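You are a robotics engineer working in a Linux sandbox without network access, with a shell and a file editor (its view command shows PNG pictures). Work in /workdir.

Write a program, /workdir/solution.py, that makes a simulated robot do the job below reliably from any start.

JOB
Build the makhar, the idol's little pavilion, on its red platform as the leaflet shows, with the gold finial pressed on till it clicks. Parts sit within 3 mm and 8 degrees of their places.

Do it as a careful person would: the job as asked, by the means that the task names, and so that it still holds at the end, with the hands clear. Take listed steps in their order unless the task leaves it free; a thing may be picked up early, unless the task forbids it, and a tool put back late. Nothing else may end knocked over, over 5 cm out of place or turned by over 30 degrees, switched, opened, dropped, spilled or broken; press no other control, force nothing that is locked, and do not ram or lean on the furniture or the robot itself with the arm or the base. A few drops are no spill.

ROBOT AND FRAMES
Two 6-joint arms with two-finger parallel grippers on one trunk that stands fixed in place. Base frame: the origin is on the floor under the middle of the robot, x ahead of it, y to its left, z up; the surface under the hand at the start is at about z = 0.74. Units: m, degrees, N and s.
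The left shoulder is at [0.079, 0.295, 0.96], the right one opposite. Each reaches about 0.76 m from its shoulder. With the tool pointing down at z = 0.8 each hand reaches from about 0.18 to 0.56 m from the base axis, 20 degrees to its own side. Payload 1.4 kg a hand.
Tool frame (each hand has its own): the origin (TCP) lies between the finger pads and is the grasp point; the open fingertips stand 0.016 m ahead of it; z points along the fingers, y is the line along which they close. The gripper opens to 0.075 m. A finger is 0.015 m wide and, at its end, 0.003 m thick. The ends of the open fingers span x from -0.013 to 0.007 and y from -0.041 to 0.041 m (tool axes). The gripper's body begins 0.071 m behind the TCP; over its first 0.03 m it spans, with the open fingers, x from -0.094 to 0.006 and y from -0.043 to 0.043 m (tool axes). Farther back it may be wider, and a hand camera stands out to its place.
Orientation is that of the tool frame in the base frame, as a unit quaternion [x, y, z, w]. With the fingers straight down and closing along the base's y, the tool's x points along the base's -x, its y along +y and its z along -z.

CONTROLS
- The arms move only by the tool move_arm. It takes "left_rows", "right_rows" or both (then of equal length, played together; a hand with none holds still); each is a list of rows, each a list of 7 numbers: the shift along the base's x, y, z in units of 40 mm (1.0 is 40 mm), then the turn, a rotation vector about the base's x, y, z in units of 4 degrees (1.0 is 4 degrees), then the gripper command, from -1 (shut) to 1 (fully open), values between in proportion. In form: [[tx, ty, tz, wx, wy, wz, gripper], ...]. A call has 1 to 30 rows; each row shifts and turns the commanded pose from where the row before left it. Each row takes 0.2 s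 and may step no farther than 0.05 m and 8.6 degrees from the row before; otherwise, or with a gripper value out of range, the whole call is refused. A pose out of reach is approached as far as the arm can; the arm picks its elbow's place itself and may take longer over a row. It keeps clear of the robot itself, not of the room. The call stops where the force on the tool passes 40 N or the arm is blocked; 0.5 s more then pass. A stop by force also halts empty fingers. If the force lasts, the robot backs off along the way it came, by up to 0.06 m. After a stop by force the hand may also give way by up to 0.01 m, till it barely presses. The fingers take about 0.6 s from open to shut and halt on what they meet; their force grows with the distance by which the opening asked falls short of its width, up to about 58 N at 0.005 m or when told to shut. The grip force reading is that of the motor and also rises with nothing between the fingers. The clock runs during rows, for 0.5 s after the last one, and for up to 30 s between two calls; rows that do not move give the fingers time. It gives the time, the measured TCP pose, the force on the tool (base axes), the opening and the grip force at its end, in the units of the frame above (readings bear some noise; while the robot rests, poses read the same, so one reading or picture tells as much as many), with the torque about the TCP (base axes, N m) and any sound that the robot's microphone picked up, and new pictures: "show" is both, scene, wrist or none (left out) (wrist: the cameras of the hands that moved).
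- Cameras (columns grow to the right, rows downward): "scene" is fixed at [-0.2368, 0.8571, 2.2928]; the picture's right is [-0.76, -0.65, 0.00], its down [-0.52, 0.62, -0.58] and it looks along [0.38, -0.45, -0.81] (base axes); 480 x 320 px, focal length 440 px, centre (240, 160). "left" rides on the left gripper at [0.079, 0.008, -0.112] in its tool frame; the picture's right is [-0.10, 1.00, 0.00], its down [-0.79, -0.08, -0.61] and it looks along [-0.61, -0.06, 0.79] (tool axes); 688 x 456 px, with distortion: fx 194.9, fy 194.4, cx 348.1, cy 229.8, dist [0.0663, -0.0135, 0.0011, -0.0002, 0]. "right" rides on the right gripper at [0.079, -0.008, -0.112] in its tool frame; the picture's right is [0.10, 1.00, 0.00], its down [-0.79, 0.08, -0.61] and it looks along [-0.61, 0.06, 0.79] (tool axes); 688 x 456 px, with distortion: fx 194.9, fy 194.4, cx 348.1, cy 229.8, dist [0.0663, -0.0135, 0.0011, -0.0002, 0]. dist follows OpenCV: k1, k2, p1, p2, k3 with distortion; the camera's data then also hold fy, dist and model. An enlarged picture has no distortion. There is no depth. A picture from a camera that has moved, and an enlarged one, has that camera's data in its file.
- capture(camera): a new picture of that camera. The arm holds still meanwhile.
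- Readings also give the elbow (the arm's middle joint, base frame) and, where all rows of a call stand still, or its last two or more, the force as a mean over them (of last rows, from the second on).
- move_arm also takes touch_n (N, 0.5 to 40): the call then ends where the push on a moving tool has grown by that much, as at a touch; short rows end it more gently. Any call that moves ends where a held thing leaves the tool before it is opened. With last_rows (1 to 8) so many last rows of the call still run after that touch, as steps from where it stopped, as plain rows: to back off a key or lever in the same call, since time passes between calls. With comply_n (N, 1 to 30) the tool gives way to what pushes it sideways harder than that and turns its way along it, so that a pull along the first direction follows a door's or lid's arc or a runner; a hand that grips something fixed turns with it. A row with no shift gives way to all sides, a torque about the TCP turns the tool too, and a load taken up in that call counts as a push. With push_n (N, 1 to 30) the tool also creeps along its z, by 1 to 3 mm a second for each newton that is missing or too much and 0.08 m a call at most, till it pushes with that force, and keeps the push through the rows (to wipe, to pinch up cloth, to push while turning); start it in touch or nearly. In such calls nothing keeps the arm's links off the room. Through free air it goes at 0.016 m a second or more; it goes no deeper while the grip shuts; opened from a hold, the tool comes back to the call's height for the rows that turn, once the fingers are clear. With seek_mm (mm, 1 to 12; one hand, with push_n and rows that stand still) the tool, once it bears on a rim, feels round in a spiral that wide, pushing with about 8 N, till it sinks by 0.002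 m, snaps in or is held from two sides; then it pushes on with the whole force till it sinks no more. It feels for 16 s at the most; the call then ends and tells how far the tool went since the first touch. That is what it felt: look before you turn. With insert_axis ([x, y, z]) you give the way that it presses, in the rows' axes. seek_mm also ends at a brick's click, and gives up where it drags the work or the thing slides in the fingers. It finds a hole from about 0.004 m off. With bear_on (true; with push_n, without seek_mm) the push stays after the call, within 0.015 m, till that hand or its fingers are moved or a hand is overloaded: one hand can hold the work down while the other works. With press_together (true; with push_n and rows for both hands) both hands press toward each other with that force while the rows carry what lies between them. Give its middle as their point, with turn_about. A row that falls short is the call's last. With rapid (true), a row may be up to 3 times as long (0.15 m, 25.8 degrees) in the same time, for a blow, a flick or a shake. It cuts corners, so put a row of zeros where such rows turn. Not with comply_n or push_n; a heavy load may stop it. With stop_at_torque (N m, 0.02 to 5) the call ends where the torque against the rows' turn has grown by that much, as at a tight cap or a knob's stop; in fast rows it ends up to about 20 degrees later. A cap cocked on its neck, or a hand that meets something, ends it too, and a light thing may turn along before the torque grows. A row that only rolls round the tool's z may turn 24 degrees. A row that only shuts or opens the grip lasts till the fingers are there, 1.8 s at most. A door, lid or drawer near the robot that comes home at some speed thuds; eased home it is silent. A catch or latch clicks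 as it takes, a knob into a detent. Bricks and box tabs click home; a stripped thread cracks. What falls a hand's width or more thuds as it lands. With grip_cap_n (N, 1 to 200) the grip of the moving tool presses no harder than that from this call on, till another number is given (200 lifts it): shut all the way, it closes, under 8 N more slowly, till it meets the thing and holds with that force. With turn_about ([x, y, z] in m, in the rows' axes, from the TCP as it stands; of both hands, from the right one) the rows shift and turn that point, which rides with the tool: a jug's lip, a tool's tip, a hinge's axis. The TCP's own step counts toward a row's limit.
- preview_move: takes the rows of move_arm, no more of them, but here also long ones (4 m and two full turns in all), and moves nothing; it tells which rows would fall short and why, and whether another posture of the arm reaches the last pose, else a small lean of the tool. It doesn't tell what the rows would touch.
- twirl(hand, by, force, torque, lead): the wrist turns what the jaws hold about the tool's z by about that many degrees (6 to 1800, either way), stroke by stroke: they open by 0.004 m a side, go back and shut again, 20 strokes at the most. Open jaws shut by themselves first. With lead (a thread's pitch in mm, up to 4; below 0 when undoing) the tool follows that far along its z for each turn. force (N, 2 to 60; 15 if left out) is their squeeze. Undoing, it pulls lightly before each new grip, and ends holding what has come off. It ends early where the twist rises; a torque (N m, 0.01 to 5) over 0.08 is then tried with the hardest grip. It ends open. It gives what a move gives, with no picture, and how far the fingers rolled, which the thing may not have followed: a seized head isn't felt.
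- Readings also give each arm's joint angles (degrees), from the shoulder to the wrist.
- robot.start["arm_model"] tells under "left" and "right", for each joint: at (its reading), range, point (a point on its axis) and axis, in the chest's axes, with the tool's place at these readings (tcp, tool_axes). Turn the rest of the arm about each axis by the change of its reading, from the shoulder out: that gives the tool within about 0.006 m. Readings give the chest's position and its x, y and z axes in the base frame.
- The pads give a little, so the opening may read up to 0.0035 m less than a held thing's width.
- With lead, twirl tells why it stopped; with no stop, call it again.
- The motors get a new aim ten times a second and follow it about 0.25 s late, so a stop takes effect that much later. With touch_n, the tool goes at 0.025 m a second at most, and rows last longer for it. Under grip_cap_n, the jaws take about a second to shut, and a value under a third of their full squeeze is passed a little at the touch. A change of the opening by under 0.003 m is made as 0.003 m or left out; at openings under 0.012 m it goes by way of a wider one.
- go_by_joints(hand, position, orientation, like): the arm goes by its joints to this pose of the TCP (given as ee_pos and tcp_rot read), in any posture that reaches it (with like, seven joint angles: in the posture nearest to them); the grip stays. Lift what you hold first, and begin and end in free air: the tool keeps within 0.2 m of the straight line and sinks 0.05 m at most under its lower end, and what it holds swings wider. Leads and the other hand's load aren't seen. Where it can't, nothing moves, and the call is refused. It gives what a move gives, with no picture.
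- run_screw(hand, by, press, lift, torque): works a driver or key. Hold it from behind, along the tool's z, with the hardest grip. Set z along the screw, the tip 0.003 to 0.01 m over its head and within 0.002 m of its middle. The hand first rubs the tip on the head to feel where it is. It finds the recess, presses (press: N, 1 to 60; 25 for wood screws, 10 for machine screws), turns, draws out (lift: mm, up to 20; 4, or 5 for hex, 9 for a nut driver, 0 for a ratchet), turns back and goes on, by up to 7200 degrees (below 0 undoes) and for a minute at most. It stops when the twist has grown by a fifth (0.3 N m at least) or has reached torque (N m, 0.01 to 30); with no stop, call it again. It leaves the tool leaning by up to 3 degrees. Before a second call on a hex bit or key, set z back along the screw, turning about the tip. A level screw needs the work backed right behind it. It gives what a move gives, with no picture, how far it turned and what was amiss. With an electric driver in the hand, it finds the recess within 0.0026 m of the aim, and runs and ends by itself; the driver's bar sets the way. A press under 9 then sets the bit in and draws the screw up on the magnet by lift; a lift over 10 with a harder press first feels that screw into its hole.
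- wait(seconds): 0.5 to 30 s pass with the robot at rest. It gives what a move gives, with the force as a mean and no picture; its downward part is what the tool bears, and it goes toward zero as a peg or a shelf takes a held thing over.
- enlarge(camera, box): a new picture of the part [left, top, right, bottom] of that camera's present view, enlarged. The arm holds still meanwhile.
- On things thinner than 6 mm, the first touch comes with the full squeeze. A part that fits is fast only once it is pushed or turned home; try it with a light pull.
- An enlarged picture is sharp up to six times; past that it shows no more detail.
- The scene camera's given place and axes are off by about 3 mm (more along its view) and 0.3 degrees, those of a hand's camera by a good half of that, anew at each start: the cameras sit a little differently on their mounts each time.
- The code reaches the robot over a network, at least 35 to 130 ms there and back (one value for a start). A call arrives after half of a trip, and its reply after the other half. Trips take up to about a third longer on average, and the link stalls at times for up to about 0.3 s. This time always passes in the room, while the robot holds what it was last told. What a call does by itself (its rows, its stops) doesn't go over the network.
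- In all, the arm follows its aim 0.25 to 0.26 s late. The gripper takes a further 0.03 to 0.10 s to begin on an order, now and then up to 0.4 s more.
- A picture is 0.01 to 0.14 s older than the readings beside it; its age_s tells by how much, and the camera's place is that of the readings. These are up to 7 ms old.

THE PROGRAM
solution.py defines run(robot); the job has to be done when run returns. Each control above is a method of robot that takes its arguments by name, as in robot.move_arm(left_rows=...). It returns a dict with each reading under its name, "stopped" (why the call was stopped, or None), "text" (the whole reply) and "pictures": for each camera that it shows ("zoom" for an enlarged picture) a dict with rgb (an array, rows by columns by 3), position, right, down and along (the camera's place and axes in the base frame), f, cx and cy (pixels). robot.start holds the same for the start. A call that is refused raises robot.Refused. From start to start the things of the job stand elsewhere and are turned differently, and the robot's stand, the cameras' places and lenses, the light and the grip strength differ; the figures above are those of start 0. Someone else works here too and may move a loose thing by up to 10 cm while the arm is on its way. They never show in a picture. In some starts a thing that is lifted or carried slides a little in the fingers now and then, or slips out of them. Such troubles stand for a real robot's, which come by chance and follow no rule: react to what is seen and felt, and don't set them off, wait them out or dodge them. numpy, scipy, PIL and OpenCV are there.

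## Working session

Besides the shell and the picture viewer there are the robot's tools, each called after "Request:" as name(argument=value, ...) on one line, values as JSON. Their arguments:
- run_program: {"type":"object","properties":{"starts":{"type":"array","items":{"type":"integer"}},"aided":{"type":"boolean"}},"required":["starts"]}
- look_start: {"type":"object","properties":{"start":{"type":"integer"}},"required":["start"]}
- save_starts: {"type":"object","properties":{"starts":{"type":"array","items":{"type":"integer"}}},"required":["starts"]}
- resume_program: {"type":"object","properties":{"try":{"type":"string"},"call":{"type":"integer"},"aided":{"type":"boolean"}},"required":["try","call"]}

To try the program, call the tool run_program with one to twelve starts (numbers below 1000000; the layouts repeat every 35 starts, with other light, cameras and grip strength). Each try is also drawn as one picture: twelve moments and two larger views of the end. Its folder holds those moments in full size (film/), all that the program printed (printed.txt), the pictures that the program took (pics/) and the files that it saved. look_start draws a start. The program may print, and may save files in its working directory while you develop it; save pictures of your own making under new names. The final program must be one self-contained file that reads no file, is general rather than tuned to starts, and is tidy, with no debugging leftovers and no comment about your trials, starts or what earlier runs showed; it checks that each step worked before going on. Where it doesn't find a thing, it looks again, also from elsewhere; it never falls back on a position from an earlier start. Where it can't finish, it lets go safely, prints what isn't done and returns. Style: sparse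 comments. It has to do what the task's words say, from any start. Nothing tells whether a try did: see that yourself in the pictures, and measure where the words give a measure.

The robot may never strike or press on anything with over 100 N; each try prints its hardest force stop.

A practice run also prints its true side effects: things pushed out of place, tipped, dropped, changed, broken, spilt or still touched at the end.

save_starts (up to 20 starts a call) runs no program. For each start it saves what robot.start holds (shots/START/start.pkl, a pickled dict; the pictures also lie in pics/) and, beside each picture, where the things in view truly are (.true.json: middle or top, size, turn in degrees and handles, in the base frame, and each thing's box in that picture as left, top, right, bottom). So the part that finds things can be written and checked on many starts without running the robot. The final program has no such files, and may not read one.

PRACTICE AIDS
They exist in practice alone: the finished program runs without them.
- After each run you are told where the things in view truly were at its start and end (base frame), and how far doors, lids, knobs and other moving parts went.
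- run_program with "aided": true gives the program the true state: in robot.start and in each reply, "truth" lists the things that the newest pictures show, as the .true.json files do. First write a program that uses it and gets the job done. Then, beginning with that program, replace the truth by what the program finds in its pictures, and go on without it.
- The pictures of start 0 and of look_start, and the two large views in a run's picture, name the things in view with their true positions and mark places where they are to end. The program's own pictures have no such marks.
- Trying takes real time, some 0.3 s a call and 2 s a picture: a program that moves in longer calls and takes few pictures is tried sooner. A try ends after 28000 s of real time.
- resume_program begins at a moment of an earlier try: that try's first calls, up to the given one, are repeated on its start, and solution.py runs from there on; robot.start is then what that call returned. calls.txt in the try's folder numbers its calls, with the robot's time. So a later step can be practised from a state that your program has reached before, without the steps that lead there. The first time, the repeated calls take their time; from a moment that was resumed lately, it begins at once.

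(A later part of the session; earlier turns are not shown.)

Request:
run_program(starts=[0,5,6,9,10,12,15,19,20,25,31,32])

```text
start 0: the program ran to its end; ended at 98 s after 146 calls; force stops 0; side effects: none; picture: runs/012_start0/film.png
truly, at the start (base frame, m): red platform middle [0.49, 0.071, 0.759], turned -92.0 degrees; yellow seat middle [0.322, 0.242, 0.761], turned -16.0 degrees; green back panel middle [0.483, -0.335, 0.812], turned 0.0 degrees; green railing middle [0.438, -0.125, 0.779], turned -90.0 degrees; green railing middle [0.438, -0.225, 0.779], turned -90.0 degrees; cream pillar middle [0.61, -0.345, 0.859], turned -90.0 degrees; cream pillar middle [0.61, -0.265, 0.859], turned -90.0 degrees; cream pillar middle [0.61, -0.185, 0.859], turned -90.0 degrees; cream pillar middle [0.61, -0.105, 0.859], turned -90.0 degrees; red beam middle [0.334, -0.175, 0.766], turned -90.0 degrees; orange arch middle [0.493, -0.18, 0.783], turned -90.0 degrees; red beam middle [0.388, -0.175, 0.766], turned -90.0 degrees; orange arch middle [0.549, -0.18, 0.783], turned -90.0 degrees; red roof middle [0.543, 0.315, 0.794], turned -90.0 degrees; yellow corner dome middle [0.345, 0.467, 0.768], turned 77.0 degrees; yellow corner dome middle [0.47, 0.474, 0.768], turned -78.0 degrees
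truly, at the end (base frame, m): red platform middle [0.49, 0.071, 0.759], turned -92.0 degrees; yellow seat middle [0.322, 0.242, 0.761], turned -16.0 degrees; green back panel middle [0.483, -0.335, 0.812], turned 0.0 degrees; green railing middle [0.438, -0.125, 0.779], turned -90.0 degrees; green railing middle [0.438, -0.225, 0.779], turned -90.0 degrees; cream pillar middle [0.61, -0.345, 0.859], turned -90.0 degrees; cream pillar middle [0.61, -0.265, 0.859], turned -90.0 degrees; cream pillar middle [0.61, -0.185, 0.859], turned -90.0 degrees; cream pillar middle [0.61, -0.105, 0.859], turned -90.0 degrees; red beam middle [0.334, -0.175, 0.766], turned -90.0 degrees; orange arch middle [0.493, -0.18, 0.783], turned -90.0 degrees; red beam middle [0.388, -0.175, 0.766], turned -90.0 degrees; orange arch middle [0.549, -0.18, 0.783], turned -90.0 degrees; red roof middle [0.543, 0.315, 0.794], turned -90.0 degrees; yellow corner dome middle [0.345, 0.467, 0.768], turned 77.0 degrees; yellow corner dome middle [0.47, 0.474, 0.768], turned -78.0 degrees

start 5: the program ran to its end; ended at 101 s after 147 calls; force stops 0; side effects: none; picture: runs/012_start5/film.png
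truly, at the start (base frame, m): red platform middle [0.438, -0.104, 0.759], turned -8.0 degrees; yellow seat middle [0.278, 0.086, 0.761], turned -15.0 degrees; green back panel middle [0.433, -0.485, 0.812], turned 0.0 degrees; green railing middle [0.388, -0.275, 0.779], turned -90.0 degrees; green railing middle [0.388, -0.375, 0.779], turned -90.0 degrees; cream pillar middle [0.56, -0.495, 0.859], turned -90.0 degrees; cream pillar middle [0.56, -0.415, 0.859], turned -90.0 degrees; cream pillar middle [0.56, -0.335, 0.859], turned -90.0 degrees; cream pillar middle [0.56, -0.255, 0.859], turned -90.0 degrees; red beam middle [0.284, -0.325, 0.766], turned -90.0 degrees; orange arch middle [0.443, -0.33, 0.783], turned -90.0 degrees; red beam middle [0.338, -0.325, 0.766], turned -90.0 degrees; orange arch middle [0.499, -0.33, 0.783], turned -90.0 degrees; red roof middle [0.493, 0.165, 0.794], turned -90.0 degrees; yellow corner dome middle [0.312, 0.366, 0.756], turned -176.0 degrees; yellow corner dome middle [0.444, 0.383, 0.75], turned 6.0 degrees
truly, at the end (base frame, m): red platform middle [0.438, -0.104, 0.759], turned -8.0 degrees; yellow seat middle [0.278, 0.086, 0.761], turned -15.0 degrees; green back panel middle [0.433, -0.485, 0.812], turned 0.0 degrees; green railing middle [0.388, -0.275, 0.779], turned -90.0 degrees; green railing middle [0.388, -0.375, 0.779], turned -90.0 degrees; cream pillar middle [0.56, -0.495, 0.859], turned -90.0 degrees; cream pillar middle [0.56, -0.415, 0.859], turned -90.0 degrees; cream pillar middle [0.56, -0.335, 0.859], turned -90.0 degrees; cream pillar middle [0.56, -0.255, 0.859], turned -90.0 degrees; red beam middle [0.284, -0.325, 0.766], turned -90.0 degrees; orange arch middle [0.443, -0.33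, 0.783], turned -90.0 degrees; red beam middle [0.338, -0.325, 0.766], turned -90.0 degrees; orange arch middle [0.499, -0.33, 0.783], turned -90.0 degrees; red roof middle [0.493, 0.165, 0.794], turned -90.0 degrees; yellow corner dome middle [0.312, 0.366, 0.756], turned -176.0 degrees; yellow corner dome middle [0.444, 0.383, 0.75], turned 6.0 degrees

start 6: the program ran to its end; ended at 103 s after 147 calls; force stops 0; side effects: none; picture: runs/012_start6/film.png
truly, at the start (base frame, m): red platform middle [0.46, -0.045, 0.759], turned -95.0 degrees; yellow seat middle [0.353, 0.14, 0.761], turned -90.0 degrees; green back panel middle [0.483, -0.435, 0.812], turned 0.0 degrees; green railing middle [0.438, -0.225, 0.779], turned -90.0 degrees; green railing middle [0.438, -0.325, 0.779], turned -90.0 degrees; cream pillar middle [0.61, -0.445, 0.859], turned -90.0 degrees; cream pillar middle [0.61, -0.365, 0.859], turned -90.0 degrees; cream pillar middle [0.61, -0.285, 0.859], turned -90.0 degrees; cream pillar middle [0.61, -0.205, 0.859], turned -90.0 degrees; red beam middle [0.334, -0.275, 0.766], turned -90.0 degrees; orange arch middle [0.493, -0.28, 0.783], turned -90.0 degrees; red beam middle [0.388, -0.275, 0.766], turned -90.0 degrees; orange arch middle [0.549, -0.28, 0.783], turned -90.0 degrees; red roof middle [0.543, 0.215, 0.794], turned -90.0 degrees; yellow corner dome middle [0.539, 0.445, 0.756], turned -44.0 degrees; yellow corner dome middle [0.539, 0.35, 0.768], turned -16.0 degrees
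truly, at the end (base frame, m): red platform middle [0.46, -0.045, 0.759], turned -95.0 degrees; yellow seat middle [0.353, 0.14, 0.761], turned -90.0 degrees; green back panel middle [0.483, -0.435, 0.812], turned 0.0 degrees; green railing middle [0.438, -0.225, 0.779], turned -90.0 degrees; green railing middle [0.438, -0.325, 0.779], turned -90.0 degrees; cream pillar middle [0.61, -0.445, 0.859], turned -90.0 degrees; cream pillar middle [0.61, -0.365, 0.859], turned -90.0 degrees; cream pillar middle [0.61, -0.285, 0.859], turned -90.0 degrees; cream pillar middle [0.61, -0.205, 0.859], turned -90.0 degrees; red beam middle [0.334, -0.275, 0.766], turned -90.0 degrees; orange arch middle [0.493, -0.28, 0.783], turned -90.0 degrees; red beam middle [0.388, -0.275, 0.766], turned -90.0 degrees; orange arch middle [0.549, -0.28, 0.783], turned -90.0 degrees; red roof middle [0.543, 0.215, 0.794], turned -90.0 degrees; yellow corner dome middle [0.539, 0.445, 0.756], turned -44.0 degrees; yellow corner dome middle [0.539, 0.35, 0.768], turned -16.0 degrees

start 9: the program ran to its end; ended at 96 s after 147 calls; force stops 0; side effects: none; picture: runs/012_start9/film.png
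truly, at the start (base frame, m): red platform middle [0.482, 0.07, 0.759], turned 15.0 degrees; yellow seat middle [0.355, 0.246, 0.76], turned 57.0 degrees; green back panel middle [0.533, -0.335, 0.812], turned 0.0 degrees; green railing middle [0.488, -0.125, 0.779], turned -90.0 degrees; green railing middle [0.488, -0.225, 0.779], turned -90.0 degrees; cream pillar middle [0.66, -0.345, 0.859], turned -90.0 degrees; cream pillar middle [0.66, -0.265, 0.859], turned -90.0 degrees; cream pillar middle [0.66, -0.185, 0.859], turned -90.0 degrees; cream pillar middle [0.66, -0.105, 0.859], turned -90.0 degrees; red beam middle [0.384, -0.175, 0.766], turned -90.0 degrees; orange arch middle [0.422, -0.288, 0.765], turned 4.0 degrees; red beam middle [0.438, -0.175, 0.766], turned -90.0 degrees; orange arch middle [0.599, -0.18, 0.783], turned -90.0 degrees; red roof middle [0.593, 0.315, 0.794], turned -90.0 degrees; yellow corner dome middle [0.576, 0.45, 0.768], turned 160.0 degrees; yellow corner dome middle [0.394, 0.472, 0.768], turned 67.0 degrees
truly, at the end (base frame, m): red platform middle [0.482, 0.07, 0.759], turned 15.0 degrees; yellow seat middle [0.355, 0.246, 0.76], turned 57.0 degrees; green back panel middle [0.533, -0.335, 0.812], turned 0.0 degrees; green railing middle [0.488, -0.125, 0.779], turned -90.0 degrees; green railing middle [0.488, -0.225, 0.779], turned -90.0 degrees; cream pillar middle [0.66, -0.345, 0.859], turned -90.0 degrees; cream pillar middle [0.66, -0.265, 0.859], turned -90.0 degrees; cream pillar middle [0.66, -0.185, 0.859], turned -90.0 degrees; cream pillar middle [0.66, -0.105, 0.859], turned -90.0 degrees; red beam middle [0.384, -0.175, 0.766], turned -90.0 degrees; orange arch middle [0.422, -0.288, 0.765],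 turned 4.0 degrees; red beam middle [0.438, -0.175, 0.766], turned -90.0 degrees; orange arch middle [0.599, -0.18, 0.783], turned -90.0 degrees; red roof middle [0.593, 0.315, 0.794], turned -90.0 degrees; yellow corner dome middle [0.576, 0.45, 0.768], turned 160.0 degrees; yellow corner dome middle [0.394, 0.472, 0.768], turned 67.0 degrees

start 10: the program ran to its end; ended at 107 s after 147 calls; force stops 0; side effects: none; picture: runs/012_start10/film.png
truly, at the start (base frame, m): red platform middle [0.477, -0.043, 0.759], turned -91.0 degrees; yellow seat middle [0.3, 0.133, 0.758], turned 0.0 degrees; green back panel middle [0.483, -0.435, 0.812], turned 0.0 degrees; green railing middle [0.438, -0.225, 0.779], turned -90.0 degrees; green railing middle [0.438, -0.325, 0.779], turned -90.0 degrees; cream pillar middle [0.61, -0.445, 0.859], turned -90.0 degrees; cream pillar middle [0.61, -0.365, 0.859], turned -90.0 degrees; cream pillar middle [0.61, -0.285, 0.859], turned -90.0 degrees; cream pillar middle [0.61, -0.205, 0.859], turned -90.0 degrees; red beam middle [0.334, -0.275, 0.766], turned -90.0 degrees; orange arch middle [0.493, -0.28, 0.783], turned -90.0 degrees; red beam middle [0.388, -0.275, 0.766], turned -90.0 degrees; orange arch middle [0.549, -0.28, 0.783], turned -90.0 degrees; red roof middle [0.543, 0.215, 0.794], turned -90.0 degrees; yellow corner dome middle [0.535, 0.422, 0.756], turned 157.0 degrees; yellow corner dome middle [0.475, 0.457, 0.756], turned -35.0 degrees
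truly, at the end (base frame, m): red platform middle [0.477, -0.043, 0.759], turned -91.0 degrees; yellow seat middle [0.3, 0.133, 0.758], turned 0.0 degrees; green back panel middle [0.483, -0.435, 0.812], turned 0.0 degrees; green railing middle [0.438, -0.225, 0.779], turned -90.0 degrees; green railing middle [0.438, -0.325, 0.779], turned -90.0 degrees; cream pillar middle [0.61, -0.445, 0.859], turned -90.0 degrees; cream pillar middle [0.61, -0.365, 0.859], turned -90.0 degrees; cream pillar middle [0.61, -0.285, 0.859], turned -90.0 degrees; cream pillar middle [0.61, -0.205, 0.859], turned -90.0 degrees; red beam middle [0.334, -0.275, 0.766], turned -90.0 degrees; orange arch middle [0.493, -0.28, 0.783], turned -90.0 degrees; red beam middle [0.388, -0.275, 0.766], turned -90.0 degrees; orange arch middle [0.549, -0.28, 0.783], turned -90.0 degrees; red roof middle [0.543, 0.215, 0.794], turned -90.0 degrees; yellow corner dome middle [0.535, 0.422, 0.756], turned 157.0 degrees; yellow corner dome middle [0.475, 0.457, 0.756], turned -35.0 degrees

start 12: the program ran to its end; ended at 102 s after 146 calls; force stops 0; side effects: none; picture: runs/012_start12/film.png
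truly, at the start (base frame, m): red platform middle [0.47, 0.007, 0.759], turned -81.0 degrees; yellow seat middle [0.403, 0.19, 0.761], turned -90.0 degrees; green back panel middle [0.533, -0.385, 0.812], turned 0.0 degrees; green railing middle [0.488, -0.175, 0.779], turned -90.0 degrees; green railing middle [0.488, -0.275, 0.779], turned -90.0 degrees; cream pillar middle [0.66, -0.395, 0.859], turned -90.0 degrees; cream pillar middle [0.66, -0.315, 0.859], turned -90.0 degrees; cream pillar middle [0.66, -0.235, 0.859], turned -90.0 degrees; cream pillar middle [0.66, -0.155, 0.859], turned -90.0 degrees; red beam middle [0.384, -0.225, 0.766], turned -90.0 degrees; orange arch middle [0.462, -0.34, 0.763], turned -1.0 degrees; red beam middle [0.438, -0.225, 0.766], turned -90.0 degrees; orange arch middle [0.599, -0.23, 0.783], turned -90.0 degrees; red roof middle [0.593, 0.265, 0.794], turned -90.0 degrees; yellow corner dome middle [0.327, 0.376, 0.75], turned -64.0 degrees; yellow corner dome middle [0.462, 0.469, 0.756], turned 17.0 degrees
truly, at the end (base frame, m): red platform middle [0.47, 0.007, 0.759], turned -81.0 degrees; yellow seat middle [0.403, 0.19, 0.761], turned -90.0 degrees; green back panel middle [0.533, -0.385, 0.812], turned 0.0 degrees; green railing middle [0.488, -0.175, 0.779], turned -90.0 degrees; green railing middle [0.488, -0.275, 0.779], turned -90.0 degrees; cream pillar middle [0.66, -0.395, 0.859], turned -90.0 degrees; cream pillar middle [0.66, -0.315, 0.859], turned -90.0 degrees; cream pillar middle [0.66, -0.235, 0.859], turned -90.0 degrees; cream pillar middle [0.66, -0.155, 0.859], turned -90.0 degrees; red beam middle [0.384, -0.225, 0.766], turned -90.0 degrees; orange arch middle [0.462, -0.34, 0.763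], turned -1.0 degrees; red beam middle [0.438, -0.225, 0.766], turned -90.0 degrees; orange arch middle [0.599, -0.23, 0.783], turned -90.0 degrees; red roof middle [0.593, 0.265, 0.794], turned -90.0 degrees; yellow corner dome middle [0.327, 0.376, 0.75], turned -64.0 degrees; yellow corner dome middle [0.462, 0.469, 0.756], turned 17.0 degrees

start 15: the program ran to its end; ended at 103 s after 147 calls; force stops 0; side effects: none; picture: runs/012_start15/film.png
truly, at the start (base frame, m): red platform middle [0.464, -0.003, 0.759], turned 13.0 degrees; yellow seat middle [0.3, 0.199, 0.759], turned -68.0 degrees; green back panel middle [0.483, -0.385, 0.812], turned 0.0 degrees; green railing middle [0.438, -0.175, 0.779], turned -90.0 degrees; green railing middle [0.438, -0.275, 0.779], turned -90.0 degrees; cream pillar middle [0.61, -0.395, 0.859], turned -90.0 degrees; cream pillar middle [0.61, -0.315, 0.859], turned -90.0 degrees; cream pillar middle [0.61, -0.235, 0.859], turned -90.0 degrees; cream pillar middle [0.61, -0.155, 0.859], turned -90.0 degrees; red beam middle [0.334, -0.225, 0.766], turned -90.0 degrees; orange arch middle [0.493, -0.23, 0.783], turned -90.0 degrees; red beam middle [0.388, -0.225, 0.766], turned -90.0 degrees; orange arch middle [0.549, -0.23, 0.783], turned -90.0 degrees; red roof middle [0.543, 0.265, 0.794], turned -90.0 degrees; yellow corner dome middle [0.366, 0.487, 0.756], turned -91.0 degrees; yellow corner dome middle [0.321, 0.457, 0.756], turned 85.0 degrees
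truly, at the end (base frame, m): red platform middle [0.464, -0.003, 0.759], turned 13.0 degrees; yellow seat middle [0.3, 0.199, 0.759], turned -68.0 degrees; green back panel middle [0.483, -0.385, 0.812], turned 0.0 degrees; green railing middle [0.438, -0.175, 0.779], turned -90.0 degrees; green railing middle [0.438, -0.275, 0.779], turned -90.0 degrees; cream pillar middle [0.61, -0.395, 0.859], turned -90.0 degrees; cream pillar middle [0.61, -0.315, 0.859], turned -90.0 degrees; cream pillar middle [0.61, -0.235, 0.859], turned -90.0 degrees; cream pillar middle [0.61, -0.155, 0.859], turned -90.0 degrees; red beam middle [0.334, -0.225, 0.766], turned -90.0 degrees; orange arch middle [0.493, -0.23, 0.783], turned -90.0 degrees; red beam middle [0.388, -0.225, 0.766], turned -90.0 degrees; orange arch middle [0.549, -0.23, 0.783], turned -90.0 degrees; red roof middle [0.543, 0.265, 0.794], turned -90.0 degrees; yellow corner dome middle [0.366, 0.487, 0.756], turned -91.0 degrees; yellow corner dome middle [0.321, 0.457, 0.756], turned 85.0 degrees

start 19: the program ran to its end; ended at 103 s after 147 calls; force stops 0; side effects: none; picture: runs/012_start19/film.png
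truly, at the start (base frame, m): red platform middle [0.524, -0.09, 0.759], turned -101.0 degrees; yellow seat middle [0.353, 0.09, 0.761], turned -90.0 degrees; green back panel middle [0.483, -0.485, 0.812], turned 0.0 degrees; green railing middle [0.438, -0.275, 0.779], turned -90.0 degrees; green railing middle [0.438, -0.375, 0.779], turned -90.0 degrees; cream pillar middle [0.61, -0.495, 0.859], turned -90.0 degrees; cream pillar middle [0.61, -0.415, 0.859], turned -90.0 degrees; cream pillar middle [0.61, -0.335, 0.859], turned -90.0 degrees; cream pillar middle [0.61, -0.255, 0.859], turned -90.0 degrees; red beam middle [0.334, -0.325, 0.766], turned -90.0 degrees; orange arch middle [0.493, -0.33, 0.783], turned -90.0 degrees; red beam middle [0.388, -0.325, 0.766], turned -90.0 degrees; orange arch middle [0.582, -0.323, 0.778], turned -90.0 degrees; red roof middle [0.543, 0.165, 0.794], turned -90.0 degrees; yellow corner dome middle [0.276, 0.374, 0.752], turned 19.0 degrees; yellow corner dome middle [0.423, 0.386, 0.752], turned -15.0 degrees
truly, at the end (base frame, m): red platform middle [0.524, -0.09, 0.759], turned -101.0 degrees; yellow seat middle [0.353, 0.09, 0.761], turned -90.0 degrees; green back panel middle [0.483, -0.485, 0.812], turned 0.0 degrees; green railing middle [0.438, -0.275, 0.779], turned -90.0 degrees; green railing middle [0.438, -0.375, 0.779], turned -90.0 degrees; cream pillar middle [0.61, -0.495, 0.859], turned -90.0 degrees; cream pillar middle [0.61, -0.415, 0.859], turned -90.0 degrees; cream pillar middle [0.61, -0.335, 0.859], turned -90.0 degrees; cream pillar middle [0.61, -0.255, 0.859], turned -90.0 degrees; red beam middle [0.334, -0.325, 0.766], turned -90.0 degrees; orange arch middle [0.493, -0.33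, 0.783], turned -90.0 degrees; red beam middle [0.388, -0.325, 0.766], turned -90.0 degrees; orange arch middle [0.582, -0.323, 0.778], turned -90.0 degrees; red roof middle [0.543, 0.165, 0.794], turned -90.0 degrees; yellow corner dome middle [0.276, 0.374, 0.752], turned 19.0 degrees; yellow corner dome middle [0.423, 0.386, 0.752], turned -15.0 degrees

start 20: the program ran to its end; ended at 99 s after 147 calls; force stops 0; side effects: none; picture: runs/012_start20/film.png
truly, at the start (base frame, m): red platform middle [0.558, 0.109, 0.759], turned -95.0 degrees; yellow seat middle [0.403, 0.29, 0.761], turned -90.0 degrees; green back panel middle [0.512, -0.283, 0.812], turned -1.0 degrees; green railing middle [0.469, -0.072, 0.779], turned -91.0 degrees; green railing middle [0.468, -0.172, 0.779], turned -91.0 degrees; cream pillar middle [0.639, -0.294, 0.859], turned -91.0 degrees; cream pillar middle [0.64, -0.214, 0.859], turned -91.0 degrees; cream pillar middle [0.64, -0.134, 0.859], turned -91.0 degrees; cream pillar middle [0.641, -0.054, 0.859], turned -91.0 degrees; red beam middle [0.364, -0.121, 0.766], turned -91.0 degrees; orange arch middle [0.523, -0.128, 0.783], turned -91.0 degrees; red beam middle [0.418, -0.122, 0.766], turned -91.0 degrees; orange arch middle [0.727, -0.208, 0.766], turned -78.0 degrees; red roof middle [0.593, 0.365, 0.794], turned -90.0 degrees; yellow corner dome middle [0.38, 0.583, 0.756], turned -61.0 degrees; yellow corner dome middle [0.386, 0.514, 0.768], turned 129.0 degrees
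truly, at the end (base frame, m): red platform middle [0.558, 0.109, 0.759], turned -95.0 degrees; yellow seat middle [0.403, 0.29, 0.761], turned -90.0 degrees; green back panel middle [0.512, -0.283, 0.812], turned -1.0 degrees; green railing middle [0.469, -0.072, 0.779], turned -91.0 degrees; green railing middle [0.468, -0.172, 0.779], turned -91.0 degrees; cream pillar middle [0.639, -0.294, 0.859], turned -91.0 degrees; cream pillar middle [0.64, -0.214, 0.859], turned -91.0 degrees; cream pillar middle [0.64, -0.134, 0.859], turned -91.0 degrees; cream pillar middle [0.641, -0.054, 0.859], turned -91.0 degrees; red beam middle [0.364, -0.121, 0.766], turned -91.0 degrees; orange arch middle [0.523, -0.128, 0.783], turned -91.0 degrees; red beam middle [0.418, -0.122, 0.766], turned -91.0 degrees; orange arch middle [0.727, -0.208, 0.766], turned -78.0 degrees; red roof middle [0.593, 0.365, 0.794], turned -90.0 degrees; yellow corner dome middle [0.38, 0.583, 0.756], turned -61.0 degrees; yellow corner dome middle [0.386, 0.514, 0.768], turned 129.0 degrees

start 25: the program ran to its end; ended at 100 s after 147 calls; force stops 0; side effects: none; picture: runs/012_start25/film.png
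truly, at the start (base frame, m): red platform middle [0.483, 0.025, 0.759], turned -91.0 degrees; yellow seat middle [0.286, 0.396, 0.756], turned -69.0 degrees; green back panel middle [0.483, -0.385, 0.812], turned 0.0 degrees; green railing middle [0.438, -0.175, 0.779], turned -90.0 degrees; green railing middle [0.438, -0.275, 0.779], turned -90.0 degrees; cream pillar middle [0.61, -0.395, 0.859], turned -90.0 degrees; cream pillar middle [0.61, -0.315, 0.859], turned -90.0 degrees; cream pillar middle [0.61, -0.235, 0.859], turned -90.0 degrees; cream pillar middle [0.61, -0.155, 0.859], turned -90.0 degrees; red beam middle [0.334, -0.225, 0.766], turned -90.0 degrees; orange arch middle [0.493, -0.23, 0.783], turned -90.0 degrees; red beam middle [0.388, -0.225, 0.766], turned -90.0 degrees; orange arch middle [0.549, -0.23, 0.783], turned -90.0 degrees; red roof middle [0.543, 0.265, 0.794], turned -90.0 degrees; yellow corner dome middle [0.372, 0.427, 0.768], turned -117.0 degrees; yellow corner dome middle [0.428, 0.483, 0.752], turned 1.0 degrees
truly, at the end (base frame, m): red platform middle [0.483, 0.025, 0.759], turned -91.0 degrees; yellow seat middle [0.286, 0.396, 0.756], turned -69.0 degrees; green back panel middle [0.483, -0.385, 0.812], turned 0.0 degrees; green railing middle [0.438, -0.175, 0.779], turned -90.0 degrees; green railing middle [0.438, -0.275, 0.779], turned -90.0 degrees; cream pillar middle [0.61, -0.395, 0.859], turned -90.0 degrees; cream pillar middle [0.61, -0.315, 0.859], turned -90.0 degrees; cream pillar middle [0.61, -0.235, 0.859], turned -90.0 degrees; cream pillar middle [0.61, -0.155, 0.859], turned -90.0 degrees; red beam middle [0.334, -0.225, 0.766], turned -90.0 degrees; orange arch middle [0.493, -0.23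, 0.783], turned -90.0 degrees; red beam middle [0.388, -0.225, 0.766], turned -90.0 degrees; orange arch middle [0.549, -0.23, 0.783], turned -90.0 degrees; red roof middle [0.543, 0.265, 0.794], turned -90.0 degrees; yellow corner dome middle [0.372, 0.427, 0.768], turned -117.0 degrees; yellow corner dome middle [0.428, 0.483, 0.752], turned 1.0 degrees

start 31: the program ran to its end; ended at 97 s after 147 calls; force stops 0; side effects: none; picture: runs/012_start31/film.png
truly, at the start (base frame, m): red platform middle [0.466, -0.055, 0.759], turned 168.0 degrees; yellow seat middle [0.353, 0.14, 0.761], turned -90.0 degrees; green back panel middle [0.483, -0.435, 0.812], turned 0.0 degrees; green railing middle [0.438, -0.225, 0.779], turned -90.0 degrees; green railing middle [0.438, -0.325, 0.779], turned -90.0 degrees; cream pillar middle [0.61, -0.445, 0.859], turned -90.0 degrees; cream pillar middle [0.61, -0.365, 0.859], turned -90.0 degrees; cream pillar middle [0.61, -0.285, 0.859], turned -90.0 degrees; cream pillar middle [0.61, -0.205, 0.859], turned -90.0 degrees; red beam middle [0.334, -0.275, 0.766], turned -90.0 degrees; orange arch middle [0.493, -0.28, 0.783], turned -90.0 degrees; red beam middle [0.388, -0.275, 0.766], turned -90.0 degrees; orange arch middle [0.549, -0.28, 0.783], turned -90.0 degrees; red roof middle [0.543, 0.215, 0.794], turned -90.0 degrees; yellow corner dome middle [0.467, 0.359, 0.768], turned 111.0 degrees; yellow corner dome middle [0.373, 0.434, 0.756], turned 126.0 degrees
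truly, at the end (base frame, m): red platform middle [0.466, -0.055, 0.759], turned 168.0 degrees; yellow seat middle [0.353, 0.14, 0.761], turned -90.0 degrees; green back panel middle [0.483, -0.435, 0.812], turned 0.0 degrees; green railing middle [0.438, -0.225, 0.779], turned -90.0 degrees; green railing middle [0.438, -0.325, 0.779], turned -90.0 degrees; cream pillar middle [0.61, -0.445, 0.859], turned -90.0 degrees; cream pillar middle [0.61, -0.365, 0.859], turned -90.0 degrees; cream pillar middle [0.61, -0.285, 0.859], turned -90.0 degrees; cream pillar middle [0.61, -0.205, 0.859], turned -90.0 degrees; red beam middle [0.334, -0.275, 0.766], turned -90.0 degrees; orange arch middle [0.493, -0.28, 0.783], turned -90.0 degrees; red beam middle [0.388, -0.275, 0.766], turned -90.0 degrees; orange arch middle [0.549, -0.28, 0.783], turned -90.0 degrees; red roof middle [0.543, 0.215, 0.794], turned -90.0 degrees; yellow corner dome middle [0.467, 0.359, 0.768], turned 111.0 degrees; yellow corner dome middle [0.373, 0.434, 0.756], turned 126.0 degrees

start 32: the program ran to its end; ended at 101 s after 147 calls; force stops 0; side effects: none; picture: runs/012_start32/film.png
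truly, at the start (base frame, m): red platform middle [0.516, 0.005, 0.759], turned 78.0 degrees; yellow seat middle [0.35, 0.198, 0.761], turned -90.0 degrees; green back panel middle [0.483, -0.385, 0.812], turned 0.0 degrees; green railing middle [0.438, -0.175, 0.779], turned -90.0 degrees; green railing middle [0.438, -0.275, 0.779], turned -90.0 degrees; cream pillar middle [0.61, -0.395, 0.859], turned -90.0 degrees; cream pillar middle [0.61, -0.315, 0.859], turned -90.0 degrees; cream pillar middle [0.61, -0.235, 0.859], turned -90.0 degrees; cream pillar middle [0.61, -0.155, 0.859], turned -90.0 degrees; red beam middle [0.334, -0.225, 0.766], turned -90.0 degrees; orange arch middle [0.493, -0.23, 0.783], turned -90.0 degrees; red beam middle [0.388, -0.225, 0.766], turned -90.0 degrees; orange arch middle [0.549, -0.23, 0.783], turned -90.0 degrees; red roof middle [0.54, 0.274, 0.794], turned -90.0 degrees; yellow corner dome middle [0.414, 0.355, 0.768], turned 152.0 degrees; yellow corner dome middle [0.465, 0.412, 0.768], turned 147.0 degrees
truly, at the end (base frame, m): red platform middle [0.516, 0.005, 0.759], turned 78.0 degrees; yellow seat middle [0.35, 0.198, 0.761], turned -90.0 degrees; green back panel middle [0.483, -0.385, 0.812], turned 0.0 degrees; green railing middle [0.438, -0.175, 0.779], turned -90.0 degrees; green railing middle [0.438, -0.275, 0.779], turned -90.0 degrees; cream pillar middle [0.61, -0.395, 0.859], turned -90.0 degrees; cream pillar middle [0.61, -0.315, 0.859], turned -90.0 degrees; cream pillar middle [0.61, -0.235, 0.859], turned -90.0 degrees; cream pillar middle [0.61, -0.155, 0.859], turned -90.0 degrees; red beam middle [0.334, -0.225, 0.766], turned -90.0 degrees; orange arch middle [0.493, -0.23, 0.783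], turned -90.0 degrees; red beam middle [0.388, -0.225, 0.766], turned -90.0 degrees; orange arch middle [0.549, -0.23, 0.783], turned -90.0 degrees; red roof middle [0.54, 0.274, 0.794], turned -90.0 degrees; yellow corner dome middle [0.414, 0.355, 0.768], turned 152.0 degrees; yellow corner dome middle [0.465, 0.412, 0.768], turned 147.0 degrees
```

```bash
cd /workdir; wc -l src/*.py exp/*.py tools/*.py; ls runs | tail -30
```

```text
  143 src/arms.py
   18 src/eyes.py
  104 src/kin.py
  292 src/reach.py
  254 src/shapes.py
  227 src/sight.py
  214 src/world.py
   17 exp/draw.py
   17 exp/fit1.py
   47 exp/fit2.py
   45 exp/fit3.py
   45 exp/fitshape.py
   27 exp/m1.py
   46 exp/m2.py
   10 exp/m3.py
   34 exp/pnp.py
   32 exp/rect.py
   32 exp/replay1.py
   35 exp/replay2.py
   10 exp/sheet.py
   48 exp/sim2.py
   61 exp/simple.py
   13 tools/mont.py
   19 tools/top0.py
 1790 total
002_start10
004_start0
005_start10
006_start10
007_start13
007_start19
007_start8
008_start13
009_start19
009_start8
010_start19
010_start8
011_start13
011_start8
012_start0
012_start10
012_start12
012_start15
012_start19
012_start20
012_start25
012_start31
012_start32
012_start5
012_start6
012_start9
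```

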